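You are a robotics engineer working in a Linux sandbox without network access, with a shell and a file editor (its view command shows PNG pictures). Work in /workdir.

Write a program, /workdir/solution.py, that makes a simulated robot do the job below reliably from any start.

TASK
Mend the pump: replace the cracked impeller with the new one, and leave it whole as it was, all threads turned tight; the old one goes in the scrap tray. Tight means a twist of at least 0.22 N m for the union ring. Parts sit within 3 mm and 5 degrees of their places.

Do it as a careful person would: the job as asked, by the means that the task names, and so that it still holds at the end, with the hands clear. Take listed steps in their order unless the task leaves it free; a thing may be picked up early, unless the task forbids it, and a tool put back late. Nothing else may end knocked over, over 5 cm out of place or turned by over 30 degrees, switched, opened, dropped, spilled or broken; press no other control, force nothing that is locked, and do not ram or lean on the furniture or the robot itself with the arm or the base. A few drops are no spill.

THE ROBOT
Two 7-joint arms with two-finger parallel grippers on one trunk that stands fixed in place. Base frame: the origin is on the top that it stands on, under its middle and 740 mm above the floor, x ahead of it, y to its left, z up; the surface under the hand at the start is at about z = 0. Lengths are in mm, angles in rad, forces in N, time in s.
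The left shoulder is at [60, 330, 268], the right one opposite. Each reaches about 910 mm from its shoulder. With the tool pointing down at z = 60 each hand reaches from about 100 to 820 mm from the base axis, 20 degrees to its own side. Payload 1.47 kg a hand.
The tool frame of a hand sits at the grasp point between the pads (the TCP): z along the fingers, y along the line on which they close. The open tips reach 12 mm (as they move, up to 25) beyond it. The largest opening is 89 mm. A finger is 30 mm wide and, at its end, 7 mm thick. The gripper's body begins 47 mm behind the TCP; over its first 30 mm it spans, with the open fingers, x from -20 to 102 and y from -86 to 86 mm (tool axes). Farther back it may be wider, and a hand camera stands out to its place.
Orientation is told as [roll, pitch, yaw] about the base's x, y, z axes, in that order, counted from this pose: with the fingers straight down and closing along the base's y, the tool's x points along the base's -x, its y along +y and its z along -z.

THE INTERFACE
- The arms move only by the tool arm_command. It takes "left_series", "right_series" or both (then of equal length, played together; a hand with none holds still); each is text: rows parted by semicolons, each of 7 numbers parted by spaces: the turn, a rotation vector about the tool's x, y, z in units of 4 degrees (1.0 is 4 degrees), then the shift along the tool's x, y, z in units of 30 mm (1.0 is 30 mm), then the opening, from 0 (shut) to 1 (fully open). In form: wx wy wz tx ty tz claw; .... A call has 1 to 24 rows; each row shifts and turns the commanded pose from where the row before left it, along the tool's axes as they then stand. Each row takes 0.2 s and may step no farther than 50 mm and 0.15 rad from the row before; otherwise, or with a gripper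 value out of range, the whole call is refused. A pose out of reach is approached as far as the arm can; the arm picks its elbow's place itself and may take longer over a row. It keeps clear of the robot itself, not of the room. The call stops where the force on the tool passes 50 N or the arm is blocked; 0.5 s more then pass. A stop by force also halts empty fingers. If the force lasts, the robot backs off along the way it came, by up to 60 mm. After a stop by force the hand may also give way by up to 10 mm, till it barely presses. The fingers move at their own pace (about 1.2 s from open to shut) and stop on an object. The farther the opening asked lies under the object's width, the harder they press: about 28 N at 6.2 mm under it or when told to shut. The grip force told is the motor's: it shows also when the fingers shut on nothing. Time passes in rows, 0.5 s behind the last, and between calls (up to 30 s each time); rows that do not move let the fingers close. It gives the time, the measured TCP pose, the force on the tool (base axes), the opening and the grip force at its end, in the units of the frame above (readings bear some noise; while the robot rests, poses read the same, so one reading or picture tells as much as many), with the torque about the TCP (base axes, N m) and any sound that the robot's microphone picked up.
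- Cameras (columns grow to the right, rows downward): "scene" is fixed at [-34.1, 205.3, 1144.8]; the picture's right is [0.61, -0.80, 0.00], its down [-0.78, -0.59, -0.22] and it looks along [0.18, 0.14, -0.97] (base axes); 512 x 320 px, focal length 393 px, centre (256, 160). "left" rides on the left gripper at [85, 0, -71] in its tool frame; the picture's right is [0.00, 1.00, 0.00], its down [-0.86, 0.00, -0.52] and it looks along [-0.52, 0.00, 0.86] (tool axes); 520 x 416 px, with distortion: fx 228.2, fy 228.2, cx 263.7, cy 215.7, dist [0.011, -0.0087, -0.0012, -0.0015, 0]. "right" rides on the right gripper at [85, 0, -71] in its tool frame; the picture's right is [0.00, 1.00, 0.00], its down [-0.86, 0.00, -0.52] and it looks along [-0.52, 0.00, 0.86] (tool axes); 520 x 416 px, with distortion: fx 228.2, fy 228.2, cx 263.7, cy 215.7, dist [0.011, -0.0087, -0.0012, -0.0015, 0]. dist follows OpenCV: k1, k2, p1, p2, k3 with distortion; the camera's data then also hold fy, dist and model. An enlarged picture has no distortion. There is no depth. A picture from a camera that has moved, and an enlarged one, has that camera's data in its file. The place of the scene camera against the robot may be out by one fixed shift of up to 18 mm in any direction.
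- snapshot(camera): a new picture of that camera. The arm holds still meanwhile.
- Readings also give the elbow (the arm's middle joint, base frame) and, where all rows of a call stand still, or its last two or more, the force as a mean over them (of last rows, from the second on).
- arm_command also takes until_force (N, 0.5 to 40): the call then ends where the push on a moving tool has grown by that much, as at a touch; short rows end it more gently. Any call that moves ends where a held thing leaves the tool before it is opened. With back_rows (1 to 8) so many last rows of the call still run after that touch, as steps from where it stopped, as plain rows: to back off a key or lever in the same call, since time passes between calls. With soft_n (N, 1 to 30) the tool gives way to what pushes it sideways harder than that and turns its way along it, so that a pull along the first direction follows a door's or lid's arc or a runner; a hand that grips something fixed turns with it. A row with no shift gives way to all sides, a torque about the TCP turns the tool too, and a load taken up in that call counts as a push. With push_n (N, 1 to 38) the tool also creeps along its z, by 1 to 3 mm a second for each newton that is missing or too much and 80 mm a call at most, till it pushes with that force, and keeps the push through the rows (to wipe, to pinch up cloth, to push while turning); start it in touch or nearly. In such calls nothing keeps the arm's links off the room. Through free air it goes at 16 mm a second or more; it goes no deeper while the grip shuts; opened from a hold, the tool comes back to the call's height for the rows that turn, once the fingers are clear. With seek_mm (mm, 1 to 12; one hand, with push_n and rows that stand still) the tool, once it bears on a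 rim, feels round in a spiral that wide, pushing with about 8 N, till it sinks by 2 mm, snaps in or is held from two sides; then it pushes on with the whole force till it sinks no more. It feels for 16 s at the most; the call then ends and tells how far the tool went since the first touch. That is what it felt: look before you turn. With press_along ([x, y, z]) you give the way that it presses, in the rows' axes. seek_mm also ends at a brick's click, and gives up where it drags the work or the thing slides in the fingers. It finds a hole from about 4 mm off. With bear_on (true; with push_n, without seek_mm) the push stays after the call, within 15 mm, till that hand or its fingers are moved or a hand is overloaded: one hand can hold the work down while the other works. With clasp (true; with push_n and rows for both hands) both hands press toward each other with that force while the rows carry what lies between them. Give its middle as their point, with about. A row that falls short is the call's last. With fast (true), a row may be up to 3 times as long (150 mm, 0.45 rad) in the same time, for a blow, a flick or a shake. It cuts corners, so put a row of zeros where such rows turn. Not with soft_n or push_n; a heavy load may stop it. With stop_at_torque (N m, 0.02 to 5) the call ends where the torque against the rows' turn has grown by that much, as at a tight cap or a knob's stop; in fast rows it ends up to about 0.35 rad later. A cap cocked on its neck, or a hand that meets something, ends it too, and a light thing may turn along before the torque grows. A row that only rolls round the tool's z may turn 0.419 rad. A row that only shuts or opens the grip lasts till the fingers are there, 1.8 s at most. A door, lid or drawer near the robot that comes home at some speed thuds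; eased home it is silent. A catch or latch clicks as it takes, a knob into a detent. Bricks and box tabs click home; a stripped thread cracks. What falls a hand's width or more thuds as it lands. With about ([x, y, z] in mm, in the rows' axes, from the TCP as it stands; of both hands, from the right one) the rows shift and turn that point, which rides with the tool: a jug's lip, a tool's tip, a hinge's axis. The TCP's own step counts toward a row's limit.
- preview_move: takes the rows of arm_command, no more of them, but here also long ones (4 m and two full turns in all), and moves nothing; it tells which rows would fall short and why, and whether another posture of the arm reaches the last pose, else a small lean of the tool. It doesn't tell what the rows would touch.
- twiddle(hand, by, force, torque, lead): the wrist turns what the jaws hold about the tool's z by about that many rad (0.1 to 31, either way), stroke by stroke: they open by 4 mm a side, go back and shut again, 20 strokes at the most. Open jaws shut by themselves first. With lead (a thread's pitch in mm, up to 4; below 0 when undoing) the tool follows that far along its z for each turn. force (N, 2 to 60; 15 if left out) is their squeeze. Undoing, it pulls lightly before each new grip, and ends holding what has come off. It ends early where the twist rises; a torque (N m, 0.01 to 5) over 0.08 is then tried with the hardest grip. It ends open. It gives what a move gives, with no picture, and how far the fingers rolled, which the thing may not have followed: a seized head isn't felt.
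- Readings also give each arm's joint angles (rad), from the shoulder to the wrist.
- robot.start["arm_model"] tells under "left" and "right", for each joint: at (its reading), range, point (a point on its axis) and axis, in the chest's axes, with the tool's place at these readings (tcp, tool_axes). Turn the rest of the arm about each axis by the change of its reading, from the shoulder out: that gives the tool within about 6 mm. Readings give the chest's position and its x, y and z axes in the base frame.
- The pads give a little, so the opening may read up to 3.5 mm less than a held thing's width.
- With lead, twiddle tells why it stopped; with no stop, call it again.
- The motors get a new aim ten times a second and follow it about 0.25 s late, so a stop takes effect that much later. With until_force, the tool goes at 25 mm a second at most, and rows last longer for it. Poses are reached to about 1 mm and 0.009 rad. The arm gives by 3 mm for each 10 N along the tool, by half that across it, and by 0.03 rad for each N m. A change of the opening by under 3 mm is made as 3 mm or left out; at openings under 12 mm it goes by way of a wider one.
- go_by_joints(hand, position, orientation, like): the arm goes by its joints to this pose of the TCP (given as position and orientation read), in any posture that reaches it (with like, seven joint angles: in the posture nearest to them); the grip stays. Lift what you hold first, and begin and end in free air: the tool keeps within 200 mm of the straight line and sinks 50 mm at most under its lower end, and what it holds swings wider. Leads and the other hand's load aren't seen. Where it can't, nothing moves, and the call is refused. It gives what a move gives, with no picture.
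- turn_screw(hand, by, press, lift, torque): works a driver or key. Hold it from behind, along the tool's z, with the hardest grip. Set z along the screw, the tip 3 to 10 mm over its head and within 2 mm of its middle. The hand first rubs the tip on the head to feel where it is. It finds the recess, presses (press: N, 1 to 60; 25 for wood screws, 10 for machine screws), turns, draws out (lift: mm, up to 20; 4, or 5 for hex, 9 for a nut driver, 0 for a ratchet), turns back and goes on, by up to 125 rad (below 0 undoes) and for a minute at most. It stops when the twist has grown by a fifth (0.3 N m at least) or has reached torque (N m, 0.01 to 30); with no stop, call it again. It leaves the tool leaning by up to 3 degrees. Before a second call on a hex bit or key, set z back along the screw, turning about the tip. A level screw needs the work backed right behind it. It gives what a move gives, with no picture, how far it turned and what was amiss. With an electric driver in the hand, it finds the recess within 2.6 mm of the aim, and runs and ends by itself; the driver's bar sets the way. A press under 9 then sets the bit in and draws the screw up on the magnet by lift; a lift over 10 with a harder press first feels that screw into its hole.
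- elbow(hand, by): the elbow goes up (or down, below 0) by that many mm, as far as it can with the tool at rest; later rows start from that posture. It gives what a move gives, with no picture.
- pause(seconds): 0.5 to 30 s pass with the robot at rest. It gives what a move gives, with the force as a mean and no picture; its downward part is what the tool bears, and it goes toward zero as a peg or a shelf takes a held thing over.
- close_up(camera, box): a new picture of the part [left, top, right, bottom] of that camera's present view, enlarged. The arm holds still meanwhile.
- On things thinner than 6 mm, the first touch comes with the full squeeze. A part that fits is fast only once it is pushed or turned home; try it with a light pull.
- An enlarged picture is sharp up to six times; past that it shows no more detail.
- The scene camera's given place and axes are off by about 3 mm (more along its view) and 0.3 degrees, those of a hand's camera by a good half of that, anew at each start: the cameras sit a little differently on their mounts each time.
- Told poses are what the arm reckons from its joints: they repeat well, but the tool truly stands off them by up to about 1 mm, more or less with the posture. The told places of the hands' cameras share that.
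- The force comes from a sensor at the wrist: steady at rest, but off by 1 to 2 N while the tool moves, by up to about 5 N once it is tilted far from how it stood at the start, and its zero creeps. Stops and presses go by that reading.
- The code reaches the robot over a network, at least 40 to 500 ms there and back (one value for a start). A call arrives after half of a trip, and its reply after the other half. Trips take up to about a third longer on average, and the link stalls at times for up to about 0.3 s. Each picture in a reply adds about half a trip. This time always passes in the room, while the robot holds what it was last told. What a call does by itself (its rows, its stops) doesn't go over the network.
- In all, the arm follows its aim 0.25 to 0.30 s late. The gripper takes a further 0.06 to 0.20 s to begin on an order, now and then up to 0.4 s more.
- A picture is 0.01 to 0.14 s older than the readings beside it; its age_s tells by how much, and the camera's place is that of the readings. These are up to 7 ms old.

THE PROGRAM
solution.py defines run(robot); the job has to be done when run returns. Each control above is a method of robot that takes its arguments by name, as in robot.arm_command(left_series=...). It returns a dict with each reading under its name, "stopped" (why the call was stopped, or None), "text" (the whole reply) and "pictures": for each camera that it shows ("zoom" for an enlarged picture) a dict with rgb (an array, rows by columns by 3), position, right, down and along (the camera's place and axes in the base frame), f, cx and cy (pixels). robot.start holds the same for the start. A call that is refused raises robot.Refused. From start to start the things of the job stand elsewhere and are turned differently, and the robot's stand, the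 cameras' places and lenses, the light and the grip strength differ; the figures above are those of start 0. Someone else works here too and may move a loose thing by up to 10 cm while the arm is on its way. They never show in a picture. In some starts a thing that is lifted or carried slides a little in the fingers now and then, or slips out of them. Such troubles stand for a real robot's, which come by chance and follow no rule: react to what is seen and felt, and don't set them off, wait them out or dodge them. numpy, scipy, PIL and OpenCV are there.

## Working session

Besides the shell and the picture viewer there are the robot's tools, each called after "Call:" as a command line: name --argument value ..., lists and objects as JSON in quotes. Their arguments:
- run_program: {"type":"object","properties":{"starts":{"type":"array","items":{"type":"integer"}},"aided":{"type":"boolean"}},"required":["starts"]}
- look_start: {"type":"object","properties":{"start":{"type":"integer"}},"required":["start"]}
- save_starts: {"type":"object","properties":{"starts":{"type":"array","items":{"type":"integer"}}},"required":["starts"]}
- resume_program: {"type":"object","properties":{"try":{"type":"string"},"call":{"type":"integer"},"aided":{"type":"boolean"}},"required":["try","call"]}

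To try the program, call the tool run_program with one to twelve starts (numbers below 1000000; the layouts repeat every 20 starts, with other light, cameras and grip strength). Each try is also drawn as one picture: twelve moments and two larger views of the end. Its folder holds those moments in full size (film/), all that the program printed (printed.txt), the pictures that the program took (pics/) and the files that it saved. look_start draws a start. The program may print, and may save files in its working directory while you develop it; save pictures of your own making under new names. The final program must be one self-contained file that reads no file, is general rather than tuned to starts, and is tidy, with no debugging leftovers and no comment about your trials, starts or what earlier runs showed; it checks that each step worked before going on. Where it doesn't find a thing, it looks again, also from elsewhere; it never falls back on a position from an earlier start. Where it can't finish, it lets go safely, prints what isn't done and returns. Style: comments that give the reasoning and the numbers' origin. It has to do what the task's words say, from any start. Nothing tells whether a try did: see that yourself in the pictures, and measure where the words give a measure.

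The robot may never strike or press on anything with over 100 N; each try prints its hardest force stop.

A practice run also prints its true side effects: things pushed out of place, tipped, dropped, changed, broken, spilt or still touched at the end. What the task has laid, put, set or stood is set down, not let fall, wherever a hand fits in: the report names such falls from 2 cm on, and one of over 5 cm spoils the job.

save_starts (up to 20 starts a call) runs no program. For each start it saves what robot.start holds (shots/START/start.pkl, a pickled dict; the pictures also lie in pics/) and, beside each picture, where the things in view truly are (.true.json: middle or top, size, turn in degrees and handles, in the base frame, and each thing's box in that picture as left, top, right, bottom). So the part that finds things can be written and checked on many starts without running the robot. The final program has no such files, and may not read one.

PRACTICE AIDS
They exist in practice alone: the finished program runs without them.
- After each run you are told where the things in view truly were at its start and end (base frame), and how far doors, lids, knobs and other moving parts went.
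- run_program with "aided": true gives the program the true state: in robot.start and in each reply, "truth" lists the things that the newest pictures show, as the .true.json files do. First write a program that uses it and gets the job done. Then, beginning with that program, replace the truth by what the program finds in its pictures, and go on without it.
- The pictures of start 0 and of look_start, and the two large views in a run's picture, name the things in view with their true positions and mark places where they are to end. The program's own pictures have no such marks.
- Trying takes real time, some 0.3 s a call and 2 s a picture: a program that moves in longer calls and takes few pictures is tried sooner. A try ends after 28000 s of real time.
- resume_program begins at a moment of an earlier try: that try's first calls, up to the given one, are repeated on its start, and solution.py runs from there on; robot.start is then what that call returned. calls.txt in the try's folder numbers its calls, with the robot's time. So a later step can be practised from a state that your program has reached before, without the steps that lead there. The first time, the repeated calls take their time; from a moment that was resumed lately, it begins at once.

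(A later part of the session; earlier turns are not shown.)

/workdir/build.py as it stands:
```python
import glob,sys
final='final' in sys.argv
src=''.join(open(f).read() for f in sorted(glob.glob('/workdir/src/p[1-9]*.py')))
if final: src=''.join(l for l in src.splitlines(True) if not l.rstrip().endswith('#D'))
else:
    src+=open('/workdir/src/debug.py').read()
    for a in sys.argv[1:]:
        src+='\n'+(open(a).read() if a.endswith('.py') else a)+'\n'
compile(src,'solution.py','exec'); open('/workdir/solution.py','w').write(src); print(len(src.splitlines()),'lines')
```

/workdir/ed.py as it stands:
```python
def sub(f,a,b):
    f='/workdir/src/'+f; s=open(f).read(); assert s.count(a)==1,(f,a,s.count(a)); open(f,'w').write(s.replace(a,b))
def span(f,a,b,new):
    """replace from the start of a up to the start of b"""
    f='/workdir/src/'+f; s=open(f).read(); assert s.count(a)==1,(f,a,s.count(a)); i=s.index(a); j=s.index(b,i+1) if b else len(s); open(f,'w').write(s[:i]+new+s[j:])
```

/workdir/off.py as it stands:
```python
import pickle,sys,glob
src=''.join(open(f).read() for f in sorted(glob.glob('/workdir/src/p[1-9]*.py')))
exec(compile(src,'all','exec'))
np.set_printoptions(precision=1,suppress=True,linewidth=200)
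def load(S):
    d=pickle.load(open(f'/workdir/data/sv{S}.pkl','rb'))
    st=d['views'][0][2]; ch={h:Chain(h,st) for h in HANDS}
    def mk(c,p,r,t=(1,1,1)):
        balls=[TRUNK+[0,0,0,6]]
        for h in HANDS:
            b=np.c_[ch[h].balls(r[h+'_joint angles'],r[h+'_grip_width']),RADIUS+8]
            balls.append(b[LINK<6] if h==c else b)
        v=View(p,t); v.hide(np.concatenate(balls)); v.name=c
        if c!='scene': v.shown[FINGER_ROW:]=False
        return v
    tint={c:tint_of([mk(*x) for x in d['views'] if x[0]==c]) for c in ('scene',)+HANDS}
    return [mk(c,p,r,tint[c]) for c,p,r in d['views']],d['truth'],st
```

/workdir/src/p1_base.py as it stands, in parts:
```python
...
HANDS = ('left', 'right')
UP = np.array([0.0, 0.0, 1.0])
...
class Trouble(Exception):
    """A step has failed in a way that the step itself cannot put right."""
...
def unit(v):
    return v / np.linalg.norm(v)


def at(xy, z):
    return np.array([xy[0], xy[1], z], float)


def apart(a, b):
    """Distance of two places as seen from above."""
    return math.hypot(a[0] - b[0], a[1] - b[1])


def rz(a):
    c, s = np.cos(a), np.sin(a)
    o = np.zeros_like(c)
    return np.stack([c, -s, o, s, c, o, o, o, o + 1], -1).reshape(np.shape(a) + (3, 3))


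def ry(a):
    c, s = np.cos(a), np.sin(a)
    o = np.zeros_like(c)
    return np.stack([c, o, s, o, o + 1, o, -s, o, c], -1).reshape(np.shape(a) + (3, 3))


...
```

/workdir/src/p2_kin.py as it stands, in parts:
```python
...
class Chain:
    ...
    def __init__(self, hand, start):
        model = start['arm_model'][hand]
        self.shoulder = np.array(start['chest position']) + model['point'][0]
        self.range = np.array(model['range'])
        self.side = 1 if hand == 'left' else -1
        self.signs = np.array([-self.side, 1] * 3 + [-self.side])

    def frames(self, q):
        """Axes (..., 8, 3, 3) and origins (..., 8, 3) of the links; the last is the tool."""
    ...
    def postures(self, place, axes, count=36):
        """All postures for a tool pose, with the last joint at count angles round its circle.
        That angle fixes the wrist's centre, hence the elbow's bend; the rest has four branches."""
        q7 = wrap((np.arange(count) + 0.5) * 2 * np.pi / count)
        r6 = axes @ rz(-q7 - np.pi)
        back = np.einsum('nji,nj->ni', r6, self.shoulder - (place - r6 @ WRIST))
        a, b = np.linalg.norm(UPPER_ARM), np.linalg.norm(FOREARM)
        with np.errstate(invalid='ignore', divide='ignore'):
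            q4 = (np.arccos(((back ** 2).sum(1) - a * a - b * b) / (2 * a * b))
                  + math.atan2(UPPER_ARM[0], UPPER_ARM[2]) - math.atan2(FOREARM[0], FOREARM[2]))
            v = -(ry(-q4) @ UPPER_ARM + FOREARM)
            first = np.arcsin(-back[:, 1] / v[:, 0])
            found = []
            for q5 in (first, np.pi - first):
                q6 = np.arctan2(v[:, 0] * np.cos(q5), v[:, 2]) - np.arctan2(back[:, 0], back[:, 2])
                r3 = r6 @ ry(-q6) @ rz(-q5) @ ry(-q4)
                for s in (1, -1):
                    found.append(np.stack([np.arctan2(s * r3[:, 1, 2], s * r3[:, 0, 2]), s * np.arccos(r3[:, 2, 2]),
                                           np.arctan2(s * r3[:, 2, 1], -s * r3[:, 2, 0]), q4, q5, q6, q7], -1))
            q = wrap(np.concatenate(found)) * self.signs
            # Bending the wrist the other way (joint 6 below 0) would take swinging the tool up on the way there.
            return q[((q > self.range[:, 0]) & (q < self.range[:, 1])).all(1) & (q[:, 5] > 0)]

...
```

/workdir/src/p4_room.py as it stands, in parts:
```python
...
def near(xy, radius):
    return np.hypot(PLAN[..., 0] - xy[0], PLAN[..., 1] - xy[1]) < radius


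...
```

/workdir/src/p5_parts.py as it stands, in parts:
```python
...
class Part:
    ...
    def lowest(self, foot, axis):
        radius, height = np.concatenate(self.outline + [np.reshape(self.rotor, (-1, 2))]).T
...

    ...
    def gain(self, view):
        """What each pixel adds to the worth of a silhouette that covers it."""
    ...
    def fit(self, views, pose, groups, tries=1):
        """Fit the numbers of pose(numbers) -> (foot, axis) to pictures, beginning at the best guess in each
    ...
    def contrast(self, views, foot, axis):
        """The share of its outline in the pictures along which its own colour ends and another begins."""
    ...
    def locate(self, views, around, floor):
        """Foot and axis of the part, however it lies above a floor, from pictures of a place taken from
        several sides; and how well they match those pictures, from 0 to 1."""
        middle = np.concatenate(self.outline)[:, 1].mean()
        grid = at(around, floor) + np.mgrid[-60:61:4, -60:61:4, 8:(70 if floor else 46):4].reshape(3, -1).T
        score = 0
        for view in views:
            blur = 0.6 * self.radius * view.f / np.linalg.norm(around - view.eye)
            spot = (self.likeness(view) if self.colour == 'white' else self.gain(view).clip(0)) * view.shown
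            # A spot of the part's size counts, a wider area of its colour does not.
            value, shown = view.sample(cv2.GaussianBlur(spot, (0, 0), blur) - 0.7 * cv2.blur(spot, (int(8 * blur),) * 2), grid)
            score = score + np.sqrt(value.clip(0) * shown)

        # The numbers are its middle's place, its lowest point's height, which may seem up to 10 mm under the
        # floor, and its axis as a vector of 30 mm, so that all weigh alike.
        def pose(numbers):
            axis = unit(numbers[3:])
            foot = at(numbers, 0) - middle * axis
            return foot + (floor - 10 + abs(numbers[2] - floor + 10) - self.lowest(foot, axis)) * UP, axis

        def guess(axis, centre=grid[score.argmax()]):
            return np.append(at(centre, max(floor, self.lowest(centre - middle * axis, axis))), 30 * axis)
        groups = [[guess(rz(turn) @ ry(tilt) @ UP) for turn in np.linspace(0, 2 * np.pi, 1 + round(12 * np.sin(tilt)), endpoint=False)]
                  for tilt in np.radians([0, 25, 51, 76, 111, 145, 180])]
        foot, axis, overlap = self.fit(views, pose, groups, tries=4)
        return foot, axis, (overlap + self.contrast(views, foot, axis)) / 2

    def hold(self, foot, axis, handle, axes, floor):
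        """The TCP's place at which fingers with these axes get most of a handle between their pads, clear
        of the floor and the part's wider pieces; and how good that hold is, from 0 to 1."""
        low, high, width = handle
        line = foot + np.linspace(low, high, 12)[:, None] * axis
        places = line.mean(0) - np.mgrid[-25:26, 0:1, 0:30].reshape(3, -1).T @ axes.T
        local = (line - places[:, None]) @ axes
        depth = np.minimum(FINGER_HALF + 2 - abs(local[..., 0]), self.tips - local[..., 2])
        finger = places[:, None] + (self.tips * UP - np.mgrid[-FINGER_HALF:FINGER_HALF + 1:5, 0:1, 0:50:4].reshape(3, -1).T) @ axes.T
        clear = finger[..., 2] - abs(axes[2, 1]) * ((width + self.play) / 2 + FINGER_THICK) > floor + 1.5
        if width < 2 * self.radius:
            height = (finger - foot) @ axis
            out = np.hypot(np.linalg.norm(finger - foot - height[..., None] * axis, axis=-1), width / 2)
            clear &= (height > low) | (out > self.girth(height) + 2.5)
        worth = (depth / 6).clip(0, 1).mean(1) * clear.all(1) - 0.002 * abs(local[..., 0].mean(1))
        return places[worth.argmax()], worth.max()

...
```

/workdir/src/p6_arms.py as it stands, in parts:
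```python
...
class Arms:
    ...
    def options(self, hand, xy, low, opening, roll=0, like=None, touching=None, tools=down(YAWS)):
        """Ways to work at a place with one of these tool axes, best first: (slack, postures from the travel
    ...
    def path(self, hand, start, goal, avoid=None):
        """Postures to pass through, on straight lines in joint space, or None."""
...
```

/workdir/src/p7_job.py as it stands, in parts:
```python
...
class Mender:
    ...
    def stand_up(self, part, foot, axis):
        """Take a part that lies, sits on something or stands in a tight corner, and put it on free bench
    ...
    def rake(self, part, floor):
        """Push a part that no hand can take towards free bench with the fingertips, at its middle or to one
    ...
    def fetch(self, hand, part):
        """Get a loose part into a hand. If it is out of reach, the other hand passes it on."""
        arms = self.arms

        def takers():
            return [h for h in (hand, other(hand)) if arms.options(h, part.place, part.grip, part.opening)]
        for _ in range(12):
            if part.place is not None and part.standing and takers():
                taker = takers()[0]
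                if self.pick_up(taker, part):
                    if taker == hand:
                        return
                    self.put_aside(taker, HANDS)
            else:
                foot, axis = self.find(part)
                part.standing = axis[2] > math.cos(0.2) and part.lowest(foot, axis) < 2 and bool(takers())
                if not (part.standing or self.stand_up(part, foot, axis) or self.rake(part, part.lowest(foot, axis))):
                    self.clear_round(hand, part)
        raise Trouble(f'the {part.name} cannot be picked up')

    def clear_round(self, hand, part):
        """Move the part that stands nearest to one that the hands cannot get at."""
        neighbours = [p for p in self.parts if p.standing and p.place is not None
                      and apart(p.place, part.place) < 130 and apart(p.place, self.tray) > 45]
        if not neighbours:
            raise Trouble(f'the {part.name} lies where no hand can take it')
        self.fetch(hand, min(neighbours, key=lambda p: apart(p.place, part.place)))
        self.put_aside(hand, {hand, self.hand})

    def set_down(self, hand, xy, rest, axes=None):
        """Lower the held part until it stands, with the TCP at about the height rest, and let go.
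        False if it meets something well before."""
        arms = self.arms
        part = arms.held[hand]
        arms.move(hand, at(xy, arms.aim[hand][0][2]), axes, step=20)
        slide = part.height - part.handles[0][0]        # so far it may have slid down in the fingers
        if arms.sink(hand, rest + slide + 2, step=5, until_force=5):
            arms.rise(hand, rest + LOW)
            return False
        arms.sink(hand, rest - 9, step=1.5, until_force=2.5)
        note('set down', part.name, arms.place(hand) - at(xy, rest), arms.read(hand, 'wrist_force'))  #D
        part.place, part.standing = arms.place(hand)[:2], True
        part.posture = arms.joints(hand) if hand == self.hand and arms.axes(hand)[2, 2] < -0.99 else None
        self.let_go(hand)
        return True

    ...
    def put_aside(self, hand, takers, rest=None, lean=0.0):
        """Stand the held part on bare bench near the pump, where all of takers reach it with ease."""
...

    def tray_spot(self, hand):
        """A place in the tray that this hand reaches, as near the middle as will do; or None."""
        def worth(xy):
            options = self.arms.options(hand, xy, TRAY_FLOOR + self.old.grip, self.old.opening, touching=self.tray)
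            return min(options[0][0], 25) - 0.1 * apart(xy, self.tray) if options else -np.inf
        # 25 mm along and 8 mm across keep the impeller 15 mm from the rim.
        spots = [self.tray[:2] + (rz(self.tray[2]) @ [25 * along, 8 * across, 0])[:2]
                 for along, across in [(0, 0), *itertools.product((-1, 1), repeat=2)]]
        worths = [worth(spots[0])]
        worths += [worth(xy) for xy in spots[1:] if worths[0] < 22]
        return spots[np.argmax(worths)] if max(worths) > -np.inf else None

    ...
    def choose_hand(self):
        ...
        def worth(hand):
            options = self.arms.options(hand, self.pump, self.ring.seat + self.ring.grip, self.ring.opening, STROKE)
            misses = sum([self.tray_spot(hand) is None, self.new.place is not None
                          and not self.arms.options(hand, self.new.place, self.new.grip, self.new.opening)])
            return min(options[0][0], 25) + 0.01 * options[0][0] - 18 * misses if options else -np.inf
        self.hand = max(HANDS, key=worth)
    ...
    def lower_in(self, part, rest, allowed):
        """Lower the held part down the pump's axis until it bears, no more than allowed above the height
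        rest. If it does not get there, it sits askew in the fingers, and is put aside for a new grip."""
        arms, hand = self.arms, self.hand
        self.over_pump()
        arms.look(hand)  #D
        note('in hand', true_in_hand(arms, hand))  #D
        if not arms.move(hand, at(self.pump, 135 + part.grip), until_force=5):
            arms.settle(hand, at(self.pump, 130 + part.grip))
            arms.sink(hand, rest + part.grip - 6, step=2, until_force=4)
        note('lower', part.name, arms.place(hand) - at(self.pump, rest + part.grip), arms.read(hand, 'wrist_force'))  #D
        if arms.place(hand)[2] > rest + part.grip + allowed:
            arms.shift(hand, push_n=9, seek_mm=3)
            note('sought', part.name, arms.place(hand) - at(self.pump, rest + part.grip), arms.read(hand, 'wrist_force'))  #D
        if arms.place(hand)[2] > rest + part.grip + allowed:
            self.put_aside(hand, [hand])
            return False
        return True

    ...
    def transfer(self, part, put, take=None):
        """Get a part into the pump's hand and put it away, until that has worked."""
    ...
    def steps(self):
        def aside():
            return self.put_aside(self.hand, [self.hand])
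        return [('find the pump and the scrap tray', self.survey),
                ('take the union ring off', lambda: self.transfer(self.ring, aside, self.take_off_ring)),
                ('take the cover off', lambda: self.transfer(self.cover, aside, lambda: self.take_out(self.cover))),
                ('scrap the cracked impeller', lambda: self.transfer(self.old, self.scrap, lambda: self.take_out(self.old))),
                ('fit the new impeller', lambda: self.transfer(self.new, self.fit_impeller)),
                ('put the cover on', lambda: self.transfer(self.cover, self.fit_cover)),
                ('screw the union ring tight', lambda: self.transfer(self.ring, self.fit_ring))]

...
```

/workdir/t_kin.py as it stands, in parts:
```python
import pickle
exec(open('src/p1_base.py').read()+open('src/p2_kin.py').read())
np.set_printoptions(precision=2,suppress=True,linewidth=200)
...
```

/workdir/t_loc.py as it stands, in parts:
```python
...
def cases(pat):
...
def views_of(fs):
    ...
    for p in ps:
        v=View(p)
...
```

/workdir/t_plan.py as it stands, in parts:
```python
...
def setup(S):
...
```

View /tmp/m.jpg

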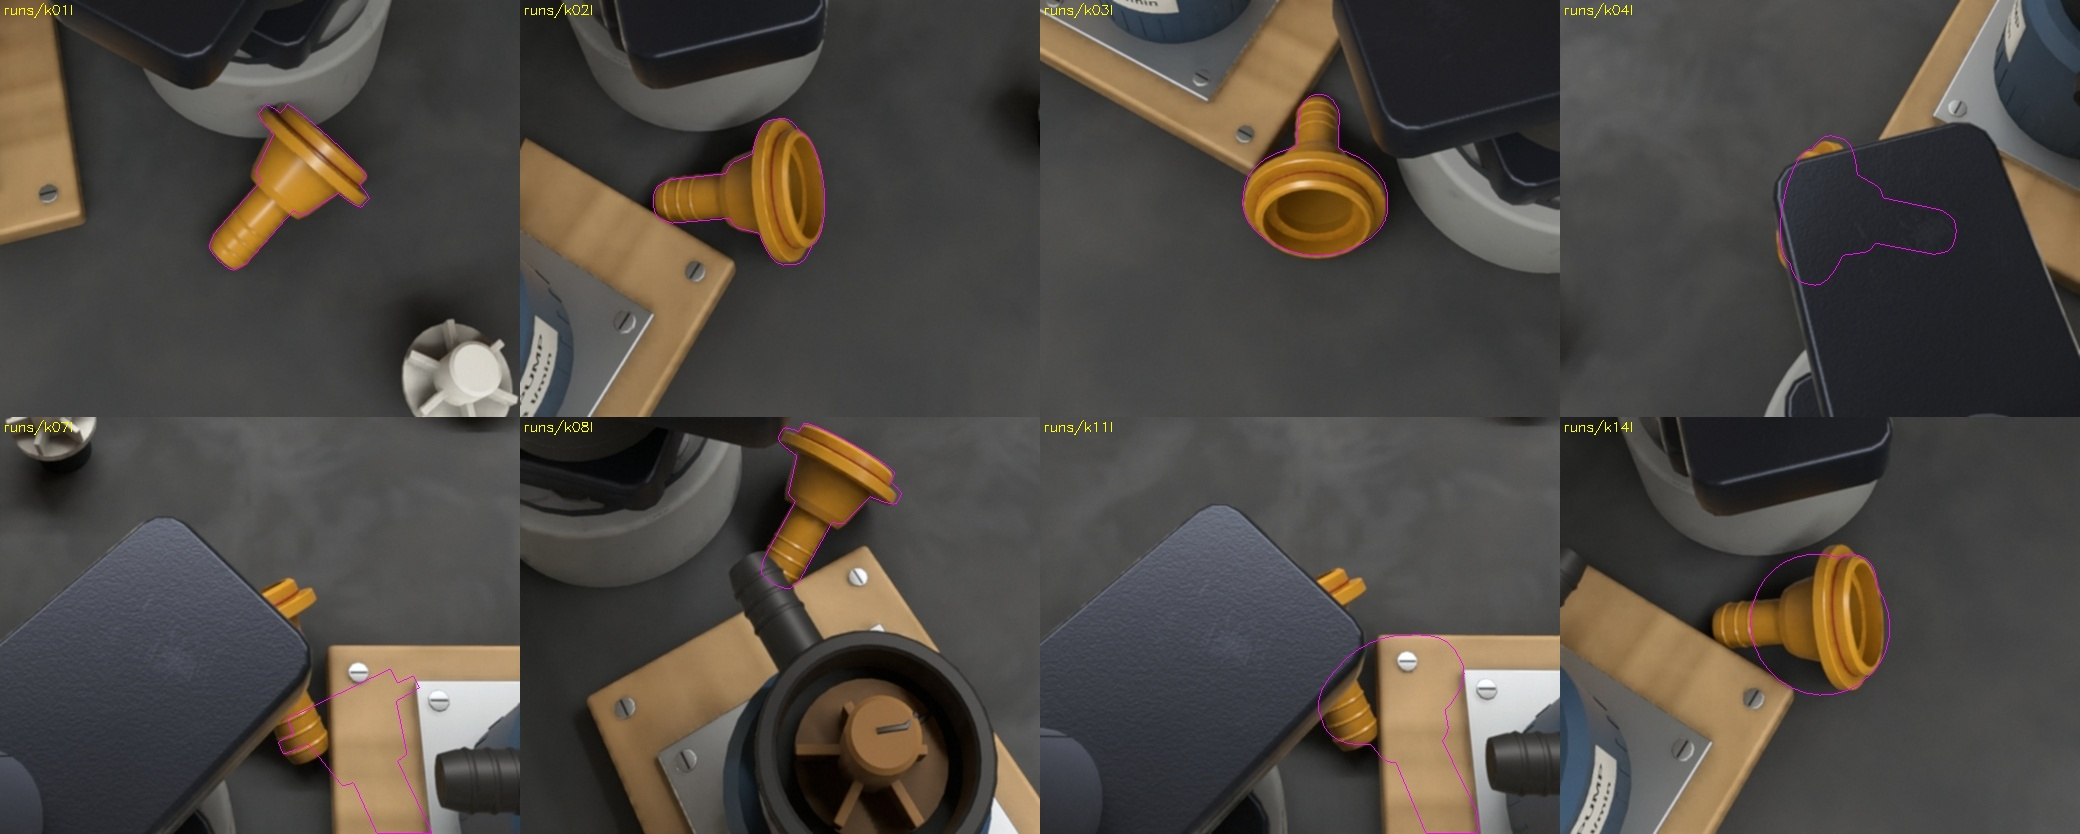

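```bash
cd /workdir && cat > /tmp/e.py <<'E'
import sys; sys.path.insert(0,'/workdir')
from ed import *
sub('p2_kin.py','''        self.range = np.array(model['range'])
''','''        self.range = np.array(model['range'])
        # Asked for an elbow under the shoulder or a wrist folded far back, go_by_joints may swing the arm into
        # quite another posture. Bending the wrist the other way would take swinging the tool up.
        self.range[1], self.range[5] = (-1.5, 1.5), (0, 2.33)
''')
sub('p2_kin.py','''            # Bending the wrist the other way (joint 6 below 0) would take swinging the tool up on the way there.
            return q[((q > self.range[:, 0]) & (q < self.range[:, 1])).all(1) & (q[:, 5] > 0)]''','''            return q[((q > self.range[:, 0]) & (q < self.range[:, 1])).all(1)]''')
sub('p7_job.py','''                if not (part.standing or self.stand_up(part, foot, axis) or self.rake(part, part.lowest(foot, axis))):
                    self.clear_round(hand, part)
''','''                if not (part.standing or self.stand_up(part, foot, axis) or self.clear_round(hand, part)
                        or self.rake(part, part.lowest(foot, axis))):
                    raise Trouble(f'the {part.name} lies where no hand can take it')
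''')
span('p7_job.py','''    def clear_round(self''','''    def set_down''','''    def clear_round(self, hand, part):
        """Move the part that stands nearest to one that the hands cannot get at. False if none is near."""
        neighbours = [p for p in self.parts if p.standing and p.place is not None
                      and apart(p.place, part.place) < 130 and apart(p.place, self.tray) > 45]
        if neighbours:
            self.transfer(min(neighbours, key=lambda p: apart(p.place, part.place)), self.park)
        return bool(neighbours)

''')
sub('p7_job.py','self.clear_round(hand, part)','self.clear_round(part)')
sub('p7_job.py','def clear_round(self, hand, part)','def clear_round(self, part)')
sub('p7_job.py','''    def tray_spot(self''','''    def park(self):
        return self.put_aside(self.hand, [self.hand])

    def tray_spot(self''')
sub('p7_job.py','''        def aside():
            return self.put_aside(self.hand, [self.hand])
''','')
sub('p7_job.py','self.ring, aside,','self.ring, self.park,')
sub('p7_job.py','self.cover, aside,','self.cover, self.park,')
sub('p7_job.py','''            self.put_aside(hand, [hand])
            return False
        return True''','''            self.park()
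            return False
        return True''')
sub('p7_job.py','''        self.put_aside(hand, [hand])
        return False''','''        self.park()
        return False''')
E
python /tmp/e.py && python build.py && python t_plan.py $(seq 0 19); cat t_loc.py
```

```text
1654 lines
0 left | left now 97 pump 82 imp 42 tray 40 | right now 92 pump 105 imp 45 tray -- 90 None 0.7
1 right | left now 118 pump 38 imp -2(d) tray -- | right now 88 pump 35 imp -2(d) tray 62 135 None 0.7
2 right | left now 87 pump 10(lim) imp -- tray -2(str) | right now 105 pump 21 imp -- tray 62 90 None 0.8
3 left | left now 108 pump 92 imp 48 tray 28 | right now 55 pump 71 imp 48 tray -- 90 None 0.7
4 right | left now 64 pump -- imp -- tray 37 | right now 95 pump 33 imp -- tray 62 86 None 0.8
5 left | left now 92 pump 91 imp 40 tray 28 | right now 101 pump 63 imp 40 tray -- 90 None 0.7
6 right | left now 117 pump 30 imp 10(trunk) tray -- | right now 97 pump 39 imp 10(trunk) tray 62 135 None 0.7
7 left | left now 83 pump 90 imp 47 tray 14 | right now 109 pump 125 imp 34 tray -- 90 None 0.8
8 right | left now 72 pump 5(lim) imp -- tray 34 | right now 114 pump 16 imp -- tray 31 90 None 0.7
9 left | left now 65 pump 86 imp 58 tray 20 | right now 107 pump 80 imp 37 tray -- 87 None 0.9
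10 left | left now 76 pump 74 imp 33 tray 33 | right now 99 pump 75 imp 33 tray -- 90 None 0.8
11 left | left now 89 pump 65 imp 58 tray 44 | right now 85 pump 91 imp 58 tray -- 87 None 0.7
12 left | left now 76 pump -2(lim) imp 44 tray 32 | right now 96 pump 16 imp -- tray 62 90 None 0.8
13 right | left now 89 pump 32 imp 17 tray -- | right now 69 pump 32 imp 47 tray 52 135 None 0.8
14 left | left now 57 pump 65 imp 18 tray 17 | right now 103 pump 72 imp 18 tray -- 90 None 0.9
15 right | left now 111 pump 3(column) imp -0(d) tray -- | right now 96 pump -1(lim) imp -0(d) tray 62 135 None 0.7
16 left | left now 96 pump 96 imp 58 tray 30 | right now 105 pump 125 imp 32 tray -- 90 None 0.8
17 left | left now 40 pump 73 imp 21 tray 13 | right now 100 pump 67 imp 21 tray -- 86 None 0.8
18 left | left now 79 pump 76 imp 33 tray 11(lim) | right now 96 pump 55 imp 33 tray -- 90 None 0.8
19 left | left now 85 pump 59 imp 7(d) tray 31 | right now 113 pump 64 imp 7(d) tray -- 90 None 0.7
# offline re-fit of the recorded locate pictures
import sys,re,glob,time
exec(open('/workdir/solution.py').read())
from multiprocessing import Pool
def cases(pat):
    for d in sorted(glob.glob(pat)):
        L=[l for l in open(d+'/log.txt') if ' locate ' in l]
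        ks=sorted(glob.glob(d+'/k*.pkl'),key=lambda f:int(re.search(r'k(\d+)',os.path.basename(f))[1]))
        firsts=[int(re.search(r'k(\d+)l',l)[1]) for l in L]
        for l,n in zip(L,firsts):
            fs=[]
            for k in range(n,n+4):
                f=f'{d}/k{k:02d}l.pkl'
                if (k>n and k in firsts) or not os.path.exists(f): break
                fs.append(f)
            yield fs,np.array([float(x) for x in re.search(r'\[(.*?)\]',l)[1].split()])
def views_of(fs):
    ps=[pickle.load(open(f,'rb')) for f in fs]; vs=[]
    for p in ps:
        v=View(p)
        if 'shown' in p: v.shown=np.unpackbits(p['shown'])[:v.shown.size].reshape(v.shown.shape)>0
        vs.append(v)
    return vs,[x for x in new_parts() if x.name==ps[0]['part']][0],ps[-1]['truth']
def one(c):
    cv2.setNumThreads(1)
    fs,point=c; vs,part,t=views_of(fs); t0=time.time()
    foot,axis,ov=part.locate(vs,point,0 if point[2]<111 else part.seat)
    mid=foot+axis*part.height/2
    return fs,point,part.name,foot,axis,ov,t and np.linalg.norm(mid-t['centre']),t and t['tilt'],t and apart(point,t['centre']),time.time()-t0,part.lowest(foot,axis)
if __name__=='__main__':
    R=Pool(os.cpu_count()).map(one,[c for p in sys.argv[1:] for c in cases(p)])
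    pickle.dump(R,open('/tmp/loc.pkl','wb'))
    print(len(R),'cases', np.mean([r[9] for r in R]))
    for r in R:
        if r[6] is not None and r[8]<60 and (r[6]>12 or abs(math.degrees(math.acos(r[4][2]))-r[7])>10): print('miss',r[0][0],r[2],f'ov {r[5]:.2f} err {r[6]:.1f} tilt {math.degrees(math.acos(r[4][2])):.0f}/{r[7]} lead {r[8]:.0f} low {r[10]:.0f}')
```

```bash
cd /workdir && cat > /tmp/e.py <<'E'
import sys; sys.path.insert(0,'/workdir')
from ed import *
sub('p2_kin.py','''        # quite another posture. Bending the wrist the other way would take swinging the tool up.
        self.range[1], self.range[5] = (-1.5, 1.5), (0, 2.33)
''','''        # quite another posture.
        self.range[1], self.range[5, 1] = (-1.5, 1.5), 2.33
''')
sub('p2_kin.py','''            return q[((q > self.range[:, 0]) & (q < self.range[:, 1])).all(1)]''','''            # Bending the wrist the other way (joint 6 below 0) would take swinging the tool up on the way there.
            return q[((q > self.range[:, 0]) & (q < self.range[:, 1])).all(1) & (q[:, 5] > 0)]''')
sub('p7_job.py','min(options[0][0], 25) + 0.01 * options[0][0] - 18 * misses','min(options[0][0], 14) + 0.01 * options[0][0] - 8 * misses')
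E
python /tmp/e.py && python build.py && python t_plan.py 1 2 4 6 8 12 13 15; cp /tmp/loc.pkl /tmp/loc0.pkl 2>/dev/null; time python t_loc.py 'runs/027*' 'runs/037*' 'runs/039*' 'runs/040*' | tail -50
```

```text
1655 lines
1 right | left now 118 pump 38 imp -2(d) tray -- | right now 88 pump 35 imp -2(d) tray 62 135 None 0.7
2 right | left now 87 pump 10(lim) imp -- tray -2(str) | right now 105 pump 21 imp -- tray 62 90 None 0.8
4 right | left now 64 pump -- imp -- tray 37 | right now 95 pump 33 imp -- tray 62 86 None 0.8
6 right | left now 117 pump 30 imp 10(trunk) tray -- | right now 97 pump 39 imp 10(trunk) tray 62 135 None 0.7
8 right | left now 72 pump 5(lim) imp -- tray 34 | right now 114 pump 16 imp -- tray 31 90 None 0.7
12 right | left now 76 pump -2(lim) imp 44 tray 32 | right now 96 pump 16 imp -- tray 62 90 None 0.8
13 right | left now 89 pump 32 imp 17 tray -- | right now 69 pump 32 imp 47 tray 52 135 None 0.7
15 right | left now 111 pump 3(column) imp -0(d) tray -- | right now 96 pump -1(lim) imp -0(d) tray 62 135 None 0.7
132 cases 0.7021140022711321
miss runs/037_start42/k14l.pkl new impeller ov 0.94 err 2.5 tilt 14/0 lead 8 low 0
miss runs/037_start44/k21l.pkl new impeller ov 0.40 err 99.9 tilt 50/44 lead 57 low 5
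miss runs/037_start46/k14l.pkl new impeller ov 0.52 err 10.2 tilt 108/76 lead 5 low 11
miss runs/037_start48/k15l.pkl union ring ov 0.90 err 44.1 tilt 179/77 lead 35 low 1
miss runs/037_start48/k31l.pkl union ring ov 0.85 err 6.2 tilt 30/180 lead 19 low -7
miss runs/040_start53/k05l.pkl cover ov 0.70 err 26.7 tilt 12/111 lead 12 low 8
miss runs/040_start53/k07l.pkl cover ov 0.42 err 41.7 tilt 100/111 lead 18 low -3
miss runs/040_start53/k11l.pkl cover ov 0.50 err 41.5 tilt 63/111 lead 16 low 4
miss runs/040_start53/k12l.pkl cover ov 0.73 err 4.9 tilt 123/111 lead 37 low 1
miss runs/040_start53/k14l.pkl cover ov 0.71 err 26.0 tilt 12/111 lead 12 low 8
miss runs/040_start53/k30l.pkl cover ov 0.52 err 28.1 tilt 105/111 lead 1 low 11
miss runs/040_start53/k33l.pkl cover ov 0.52 err 33.9 tilt 99/111 lead 11 low 17
miss runs/040_start53/k38l.pkl cover ov 0.51 err 31.3 tilt 92/111 lead 10 low 12
miss runs/040_start53/k47l.pkl cover ov 0.43 err 42.0 tilt 100/111 lead 18 low 0
miss runs/040_start53/k50l.pkl cover ov 0.67 err 26.8 tilt 10/111 lead 18 low 11
miss runs/040_start53/k66l.pkl cover ov 0.53 err 32.4 tilt 104/111 lead 1 low 18
miss runs/040_start53/k69l.pkl cover ov 0.53 err 32.0 tilt 100/111 lead 11 low 15
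miss runs/040_start53/k74l.pkl cover ov 0.41 err 42.5 tilt 105/111 lead 4 low 2
miss runs/040_start53/k75l.pkl cover ov 0.73 err 5.1 tilt 126/111 lead 42 low 0
miss runs/040_start53/k77l.pkl cover ov 0.65 err 29.3 tilt 30/111 lead 12 low 6
miss runs/040_start53/k95l.pkl cover ov 0.66 err 29.6 tilt 16/111 lead 1 low 10
miss runs/040_start53/k105l.pkl cover ov 0.64 err 29.1 tilt 30/111 lead 10 low 7
miss runs/040_start53/k112l.pkl cover ov 0.64 err 29.5 tilt 32/111 lead 22 low 6
real	0m48.038s
user	1m32.187s
sys	0m2.357s
```

```bash
cd /workdir && grep visit runs/027_start35/log.txt | head -8 | cut -c1-150; cat > /tmp/f.py <<'E'
import sys; sys.path.insert(0,'/workdir')
from t_plan import *
for S in (15,):
    M,A,R,T=setup(S)
    for h in HANDS:
        for s,sw in A.options(h,M.pump,126,73,np.pi/2,None,M.pump)[:4]: print(h,round(s),sw[0],sw[4],sw[9])
E
python /tmp/f.py
```

```text
 15    16 visit right [ 130. -160.] slack 16.95 [ 2.09 -1.57 -0.92  3.01 -0.92  1.65 -0.1 ] 3
 23    27 visit right [ 112.66 -168.38] slack 8.33 [ 2.11 -1.62 -0.88  3.05 -0.88  1.68 -0.31] 2
 87   129 visit right [195.   0.] slack 22.43 [ 2.75 -1.15 -1.64  2.54 -1.38  1.19 -2.62] 2
101   151 visit right [ 113.15 -169.25] slack 6.99 [ 2.11 -1.63 -0.88  3.05 -0.88  1.69 -0.31] 2
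116   177 visit right [ 320. -125.] slack 35.80 [ 2.15 -1.57 -1.46  2.61 -1.48  1.63 -0.73] 2
127   195 visit right [ 113.15 -169.25] slack 6.99 [ 2.11 -1.63 -0.88  3.05 -0.88  1.69 -0.31] 2
139   216 visit right [ 645. -295.] slack 37.67 [ 2.26 -1.36 -1.65  1.63 -1.37  1.48 -0.31] 2
159   244 visit right [ 195. -140.] slack 8.39 [ 2.09 -1.64 -1.39  2.93 -1.41  1.68  1.36] 2
left 3 [ 0.93  0.13  0.55  1.97 -0.08  1.06 -2.68] [ 0.95  0.25  0.53  2.07 -0.17  0.85 -2.62] [ 1.13  0.23  0.34  2.08 -0.1   0.85 -1.09]
left 2 [ 0.74  0.15  0.74  1.97 -0.12  1.06 -2.91] [ 0.78  0.28  0.7   2.07 -0.24  0.86 -2.83] [ 0.98  0.25  0.49  2.08 -0.15  0.85 -1.32]
left 4 [ 1.85  0.13 -0.42  1.97  0.06  1.06  1.41] [ 1.84  0.24 -0.4   2.08  0.12  0.85  1.36] [ 2.02  0.26 -0.6   2.07  0.19  0.86  2.88]
left 2 [ 0.35  0.28  1.19  1.96 -0.3   1.09 -2.52] [ 0.47  0.42  1.06  2.06 -0.46  0.92 -2.41] [ 0.71  0.3   0.78  2.07 -0.28  0.87 -0.97]
right -1 [ 1.67 -1.25 -0.33  2.89 -0.31  1.49  2.63] [ 1.59 -1.22 -0.45  3.1  -0.44  1.25  2.62] [ 1.89 -1.4  -0.75  3.07 -0.74  1.45  1.32]
right -1 [ 1.67 -1.25 -0.33  2.89 -0.31  1.49  1.59] [ 1.59 -1.22 -0.45  3.1  -0.44  1.25  1.57] [ 1.89 -1.4  -0.75  3.07 -0.74  1.45  0.27]
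right -1 [-1.47  1.25  2.81  2.89 -0.31  1.49  1.59] [-1.55  1.22  2.7   3.1  -0.44  1.25  1.57] [-1.25  1.4   2.39  3.07 -0.74  1.45  0.27]
right -1 [ 1.67 -1.25 -0.33  2.89 -0.31  1.49  0.54] [ 1.59 -1.22 -0.45  3.1  -0.44  1.25  0.52] [ 1.89 -1.4  -0.75  3.07 -0.74  1.45 -0.77]
```

```bash
cd /workdir && cat > /tmp/e.py <<'E'
import sys; sys.path.insert(0,'/workdir')
from ed import *
sub('p2_kin.py','(-1.5, 1.5), 2.33','(-1.75, 1.75), 2.17')
sub('p2_kin.py','an elbow under the shoulder','an elbow well under the shoulder')
E
python /tmp/e.py && python build.py && python t_plan.py 2 8 12 15 9; cat > /tmp/g.py <<'E'
import sys; sys.path.insert(0,'/workdir')
from t_loc import *
out=[]
for fs,point in cases('runs/040*'):
    if any(k in fs[0] for k in ('k14l','k05l','k50l','k30l')):
        vs,part,t=views_of(fs); print(fs,point)
        for v in vs:
            g=part.gain(v); im=v.rgb[:,:,::-1].clip(0,255).astype(np.uint8).copy(); im[~v.shown]//=3
            out.append(np.vstack([im,np.dstack([np.uint8(127+127*g.clip(-1,1))]*3)]))
cv2.imwrite('/tmp/m.jpg',cv2.resize(np.hstack(out),None,fx=.5,fy=.5))
E
python /tmp/g.py
```

```text
1655 lines
2 right | left now 87 pump 16 imp -- tray -2(str) | right now 105 pump 21 imp -- tray 62 90 None 0.9
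8 right | left now 72 pump 12(lim) imp -- tray 34 | right now 114 pump 16 imp -- tray 36 90 None 0.8
12 right | left now 76 pump 3(lim) imp 44 tray 32 | right now 81 pump 16 imp -- tray 62 90 None 0.9
15 right | left now 111 pump 3(column) imp -0(d) tray -- | right now 96 pump 6(lim) imp -0(d) tray 62 135 None 0.8
9 left | left now 33 pump 87 imp 58 tray 25 | right now 107 pump 80 imp 39 tray -- 87 None 0.9
['runs/040_start53/k05l.pkl', 'runs/040_start53/k06l.pkl'] [85.  5. 20.]
['runs/040_start53/k14l.pkl', 'runs/040_start53/k15l.pkl'] [85.  5. 20.]
['runs/040_start53/k30l.pkl'] [81.45 -6.7  17.52]
['runs/040_start53/k50l.pkl', 'runs/040_start53/k51l.pkl', 'runs/040_start53/k52l.pkl'] [90. 10. 20.]
```

View /tmp/m.jpg

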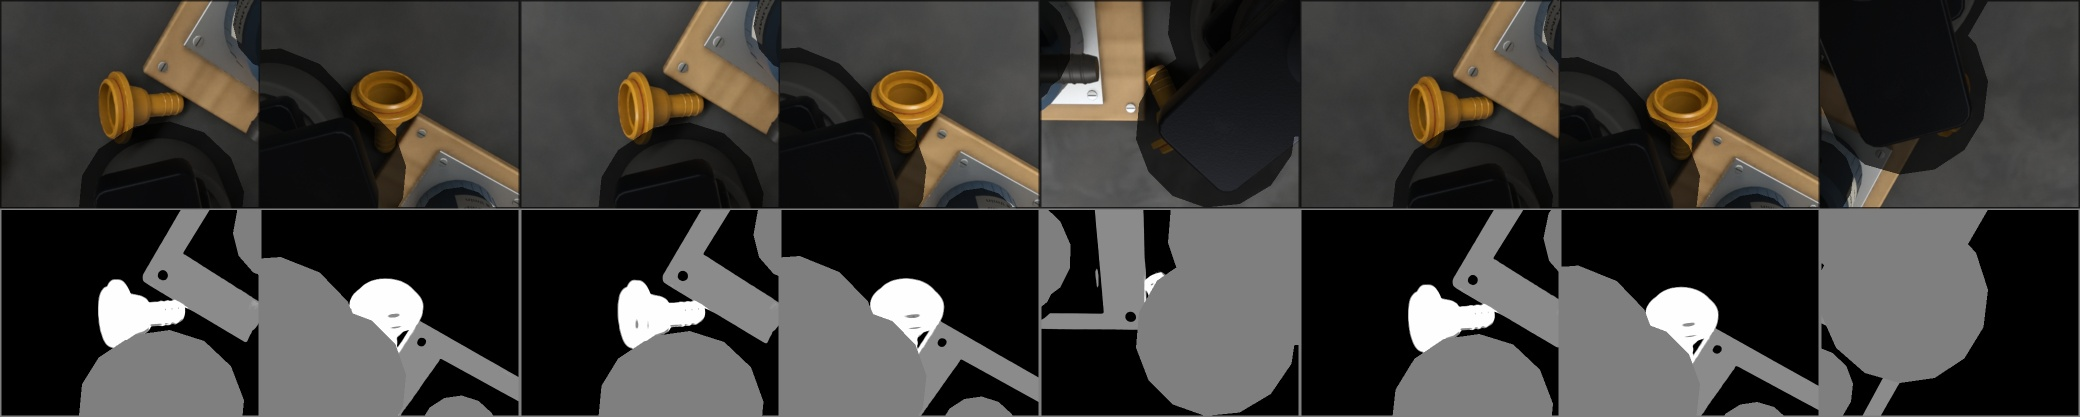

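```bash
cd /workdir && cp /tmp/loc.pkl /tmp/loc0.pkl && cat > /tmp/e.py <<'E'
import sys; sys.path.insert(0,'/workdir')
from ed import *
span('p5_parts.py','''        groups = [[guess(rz''','''        return foot, axis, (overlap''','''        groups = [[guess(UP)], [guess(-UP)]] + [[guess(rz(turn + more) @ ry(tilt) @ UP) for more in (-0.5, 0.0, 0.5)]
                                                for tilt in np.radians([30, 51, 76, 111, 145]) for turn in np.arange(4) * np.pi / 2]
        foot, axis, overlap = self.fit(views, pose, groups, tries=14)
''')
E
python /tmp/e.py && python build.py && time python t_loc.py 'runs/027*' 'runs/037*' 'runs/039*' 'runs/040*' | tail -50; python - <<'E'
import pickle,numpy as np
A=pickle.load(open('/tmp/loc0.pkl','rb')); B=pickle.load(open('/tmp/loc.pkl','rb'))
for R in (A,B):
  for n in ('cover','cracked impeller','new impeller','union ring'):
    print(n,'true',sorted(round(float(r[5]),2) for r in R if r[2]==n and r[6] is not None and r[6]<12)[:8],'false',sorted(round(float(r[5]),2) for r in R if r[2]==n and (r[6] is None or r[6]>=12))[-8:])
E
```

```text
1655 lines
132 cases 1.9877797961235046
miss runs/027_start22/k03l.pkl new impeller ov 0.94 err 1.2 tilt 25/0 lead 7 low -1
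miss runs/027_start28/k06l.pkl new impeller ov 0.92 err 1.3 tilt 20/0 lead 3 low -2
miss runs/037_start44/k21l.pkl new impeller ov 0.43 err 111.7 tilt 77/44 lead 57 low 0
miss runs/037_start46/k14l.pkl new impeller ov 0.54 err 32.4 tilt 108/76 lead 5 low 32
miss runs/037_start48/k15l.pkl union ring ov 0.90 err 44.1 tilt 179/77 lead 35 low 1
miss runs/040_start53/k07l.pkl cover ov 0.51 err 46.1 tilt 78/111 lead 18 low 6
miss runs/040_start53/k08l.pkl cover ov 0.74 err 4.9 tilt 125/111 lead 42 low 0
miss runs/040_start53/k11l.pkl cover ov 0.78 err 136.4 tilt 81/111 lead 16 low 110
miss runs/040_start53/k30l.pkl cover ov 0.44 err 44.6 tilt 88/111 lead 1 low -10
miss runs/040_start53/k33l.pkl cover ov 0.50 err 27.1 tilt 102/111 lead 11 low 8
miss runs/040_start53/k38l.pkl cover ov 0.52 err 34.7 tilt 99/111 lead 10 low 19
miss runs/040_start53/k47l.pkl cover ov 0.47 err 43.4 tilt 90/111 lead 18 low -10
miss runs/040_start53/k66l.pkl cover ov 0.45 err 44.3 tilt 88/111 lead 1 low -10
miss runs/040_start53/k69l.pkl cover ov 0.53 err 34.6 tilt 99/111 lead 11 low 18
miss runs/040_start53/k74l.pkl cover ov 0.53 err 33.8 tilt 103/111 lead 4 low 19
miss runs/040_start53/k95l.pkl cover ov 0.65 err 30.0 tilt 30/111 lead 1 low 7
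miss runs/040_start53/k125l.pkl cover ov 0.95 err 12.5 tilt 32/0 lead 4 low -7
cover true [0.73, 0.73, 0.74, 0.75, 0.84, 0.84, 0.84, 0.86] false [0.58, 0.64, 0.64, 0.65, 0.66, 0.67, 0.7, 0.71]
cracked impeller true [0.83, 0.84, 0.85, 0.86, 0.86, 0.87, 0.88, 0.89] false []
new impeller true [0.46, 0.52, 0.72, 0.72, 0.72, 0.72, 0.78, 0.79] false [0.37, 0.39, 0.39, 0.4, 0.41, 0.42, 0.51, 0.53]
union ring true [0.85, 0.9, 0.9, 0.9, 0.9, 0.9, 0.91, 0.91] false [0.9]
cover true [0.73, 0.74, 0.74, 0.74, 0.84, 0.84, 0.84, 0.84] false [0.58, 0.58, 0.63, 0.65, 0.69, 0.69, 0.78, 0.95]
cracked impeller true [0.83, 0.84, 0.85, 0.86, 0.87, 0.87, 0.88, 0.89] false []
new impeller true [0.51, 0.72, 0.72, 0.72, 0.72, 0.78, 0.79, 0.79] false [0.39, 0.42, 0.43, 0.43, 0.46, 0.53, 0.54, 0.56]
union ring true [0.9, 0.9, 0.9, 0.91, 0.91, 0.91, 0.91, 0.91] false [0.9]
real	2m14.692s
user	4m21.353s
sys	0m2.069s
```

```bash
cd /workdir && cat > /tmp/e.py <<'E'
import sys; sys.path.insert(0,'/workdir')
from ed import *
span('p5_parts.py','''        # The numbers are its middle's place''','''    def hold(''','''        centre = grid[score.argmax()]

        # The numbers are its middle's place, its lowest point's height, which may seem up to 10 mm under the
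        # floor, and its axis as a vector of 30 mm, so that all weigh alike.
        def propped(numbers):
            axis = unit(numbers[3:])
            foot = at(numbers, 0) - middle * axis
            return foot + (floor - 10 + abs(numbers[2] - floor + 10) - self.lowest(foot, axis)) * UP, axis

        def resting(tilt):      # on the floor itself only its place and its heading are free
            return lambda numbers: propped(np.append(at(numbers, floor), rz(numbers[2] / 30) @ ry(tilt) @ UP))

        def guess(axis):
            return np.append(at(centre, max(floor, self.lowest(centre - middle * axis, axis))), 30 * axis)

        def headings(tilt):
            return np.linspace(0, 2 * np.pi, 1 + round(12 * np.sin(tilt)), endpoint=False)
        groups = [[guess(rz(turn) @ ry(tilt) @ UP) for turn in headings(tilt)] for tilt in np.radians([0, 25, 51, 76, 111, 145, 180])]
        fits = [self.fit(views, propped, groups, tries=5)]
        fits += [self.fit(views, resting(tilt), [[at(centre, 30 * turn)] for turn in headings(tilt)], tries=4) for tilt in (0.0, *self.rests)]
        free, *rested = [(foot, axis, (overlap + self.contrast(views, foot, axis)) / 2) for foot, axis, overlap in fits]
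        # Few pictures leave the tilt in doubt, so it is taken to be propped up only where that fits clearly better.
        rested = max(rested, key=lambda fit: fit[2])
        return free if free[2] > rested[2] + 0.04 else rested

''')
E
python /tmp/e.py && python build.py && time python t_loc.py 'runs/02[67]*' 'runs/037*' 'runs/039*' 'runs/040*' | tail -50; cat > /tmp/h.py <<'E'
import pickle,numpy as np
R=pickle.load(open('/tmp/loc.pkl','rb'))
for n in ('cover','cracked impeller','new impeller','union ring'):
    print(n,'true',sorted(round(float(r[5]),2) for r in R if r[2]==n and r[6] is not None and r[6]<12)[:8],'false',sorted(round(float(r[5]),2) for r in R if r[2]==n and (r[6] is None or r[6]>=12))[-8:])
    print('   ',[(round(np.degrees(np.arccos(r[4][2]))),r[7],round(float(r[6]),1)) for r in R if r[2]==n and r[6] is not None and r[6]<12])
E
python /tmp/h.py
```

```text
1666 lines
205 cases 1.867959555183969
miss runs/037_start44/k21l.pkl new impeller ov 0.40 err 99.9 tilt 50/44 lead 57 low 5
miss runs/037_start46/k14l.pkl new impeller ov 0.52 err 6.0 tilt 111/76 lead 5 low 0
miss runs/037_start48/k15l.pkl union ring ov 0.90 err 45.0 tilt 180/77 lead 35 low 0
miss runs/040_start53/k05l.pkl cover ov 0.67 err 13.9 tilt 0/111 lead 12 low 0
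miss runs/040_start53/k07l.pkl cover ov 0.49 err 36.6 tilt 51/111 lead 18 low 0
miss runs/040_start53/k11l.pkl cover ov 0.49 err 36.4 tilt 51/111 lead 16 low 0
miss runs/040_start53/k14l.pkl cover ov 0.67 err 13.9 tilt 0/111 lead 12 low 0
miss runs/040_start53/k30l.pkl cover ov 0.52 err 28.1 tilt 105/111 lead 1 low 11
miss runs/040_start53/k33l.pkl cover ov 0.50 err 38.7 tilt 51/111 lead 11 low 0
miss runs/040_start53/k38l.pkl cover ov 0.50 err 38.0 tilt 51/111 lead 10 low 0
miss runs/040_start53/k47l.pkl cover ov 0.49 err 43.6 tilt 111/111 lead 18 low 0
miss runs/040_start53/k66l.pkl cover ov 0.53 err 32.4 tilt 104/111 lead 1 low 18
miss runs/040_start53/k69l.pkl cover ov 0.51 err 38.6 tilt 51/111 lead 11 low 0
miss runs/040_start53/k74l.pkl cover ov 0.47 err 37.3 tilt 51/111 lead 4 low 0
miss runs/040_start53/k77l.pkl cover ov 0.68 err 13.8 tilt 0/111 lead 12 low 0
miss runs/040_start53/k95l.pkl cover ov 0.68 err 14.0 tilt 0/111 lead 1 low 0
miss runs/040_start53/k112l.pkl cover ov 0.64 err 25.8 tilt 51/111 lead 22 low 0
cover true [0.69, 0.7, 0.73, 0.74, 0.74, 0.74, 0.8, 0.82] false [0.58, 0.64, 0.67, 0.67, 0.67, 0.68, 0.68, 0.88]
    [(0, 0, 9.6), (1, 0, 9.0), (9, 0, 10.8), (0, 0, 9.5), (1, 0, 9.9), (1, 0, 10.0), (1, 0, 9.5), (1, 0, 10.0), (1, 0, 9.8), (1, 0, 10.2), (2, 0, 10.4), (5, 0, 11.8), (1, 0, 9.8), (1, 0, 10.0), (1, 0, 10.0), (1, 0, 10.0), (1, 0, 8.9), (0, 0, 5.3), (1, 0, 5.7), (1, 0, 5.8), (1, 0, 5.6), (1, 0, 5.7), (1, 0, 5.6), (1, 0, 5.3), (1, 0, 5.7), (1, 0, 5.9), (1, 0, 5.8), (1, 0, 6.0), (0, 0, 0.3), (0, 0, 0.3), (0, 0, 0.3), (0, 0, 0.2), (0, 0, 0.2), (0, 0, 0.3), (111, 111, 1.6), (0, 0, 3.2), (0, 0, 0.3), (0, 0, 0.2), (0, 0, 2.2), (0, 0, 0.8), (0, 0, 0.8), (111, 111, 1.2), (51, 51, 1.4), (0, 0, 0.9), (0, 0, 0.6), (0, 0, 0.7), (111, 111, 2.1), (111, 111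, 1.5), (111, 111, 0.8), (111, 111, 1.1), (111, 111, 1.2), (111, 111, 1.5), (111, 111, 0.8), (111, 111, 1.8), (111, 111, 1.0), (111, 111, 1.5), (111, 111, 1.3), (111, 111, 0.8), (111, 111, 1.6), (111, 111, 1.7), (111, 111, 0.8), (111, 111, 3.0), (111, 111, 1.2), (111, 111, 1.3), (111, 111, 1.2), (0, 0, 2.6)]
cracked impeller true [0.8, 0.83, 0.83, 0.85, 0.85, 0.86, 0.86, 0.86] false [0.42, 0.48]
    [(75, 76, 4.1), (109, 111, 4.4), (3, 0, 5.1), (0, 0, 0.3), (76, 76, 1.5), (76, 76, 1.6), (76, 76, 1.6), (76, 76, 1.8), (76, 76, 1.8), (76, 77, 1.0), (0, 0, 0.8), (1, 2, 0.4), (76, 76, 1.3), (0, 0, 0.2), (76, 76, 1.3), (76, 76, 1.6), (2, 1, 0.7), (76, 76, 1.1)]
new impeller true [0.48, 0.52, 0.72, 0.72, 0.72, 0.72, 0.78, 0.79] false [0.37, 0.38, 0.4, 0.4, 0.41, 0.44, 0.51, 0.52]
    [(0, 0, 0.4), (0, 0, 0.3), (0, 0, 0.8), (0, 0, 1.0), (76, 76, 1.0), (0, 0, 0.6), (76, 76, 1.2), (5, 5, 1.4), (44, 44, 1.0), (12, 10, 1.3), (9, 8, 1.6), (13, 11, 1.2), (9, 9, 1.0), (7, 7, 1.3), (10, 8, 1.5), (10, 9, 1.0), (0, 0, 0.9), (76, 76, 1.0), (76, 76, 1.3), (111, 76, 6.0), (76, 76, 9.1), (0, 0, 1.0), (76, 76, 1.0), (0, 0, 1.2)]
union ring true [0.89, 0.89, 0.89, 0.9, 0.9, 0.9, 0.9, 0.9] false [0.9]
    [(0, 0, 0.4), (0, 0, 0.6), (0, 0, 0.2), (0, 0, 0.6), (0, 0, 0.1), (0, 0, 0.6), (0, 0, 0.6), (180, 180, 0.2), (180, 180, 0.8), (180, 180, 0.7), (180, 180, 0.8), (180, 180, 0.2), (180, 180, 0.7), (180, 180, 0.8), (180, 180, 0.6), (180, 180, 0.3), (180, 180, 0.1), (180, 180, 0.5)]
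real	3m14.811s
user	6m16.546s
sys	0m7.916s
```

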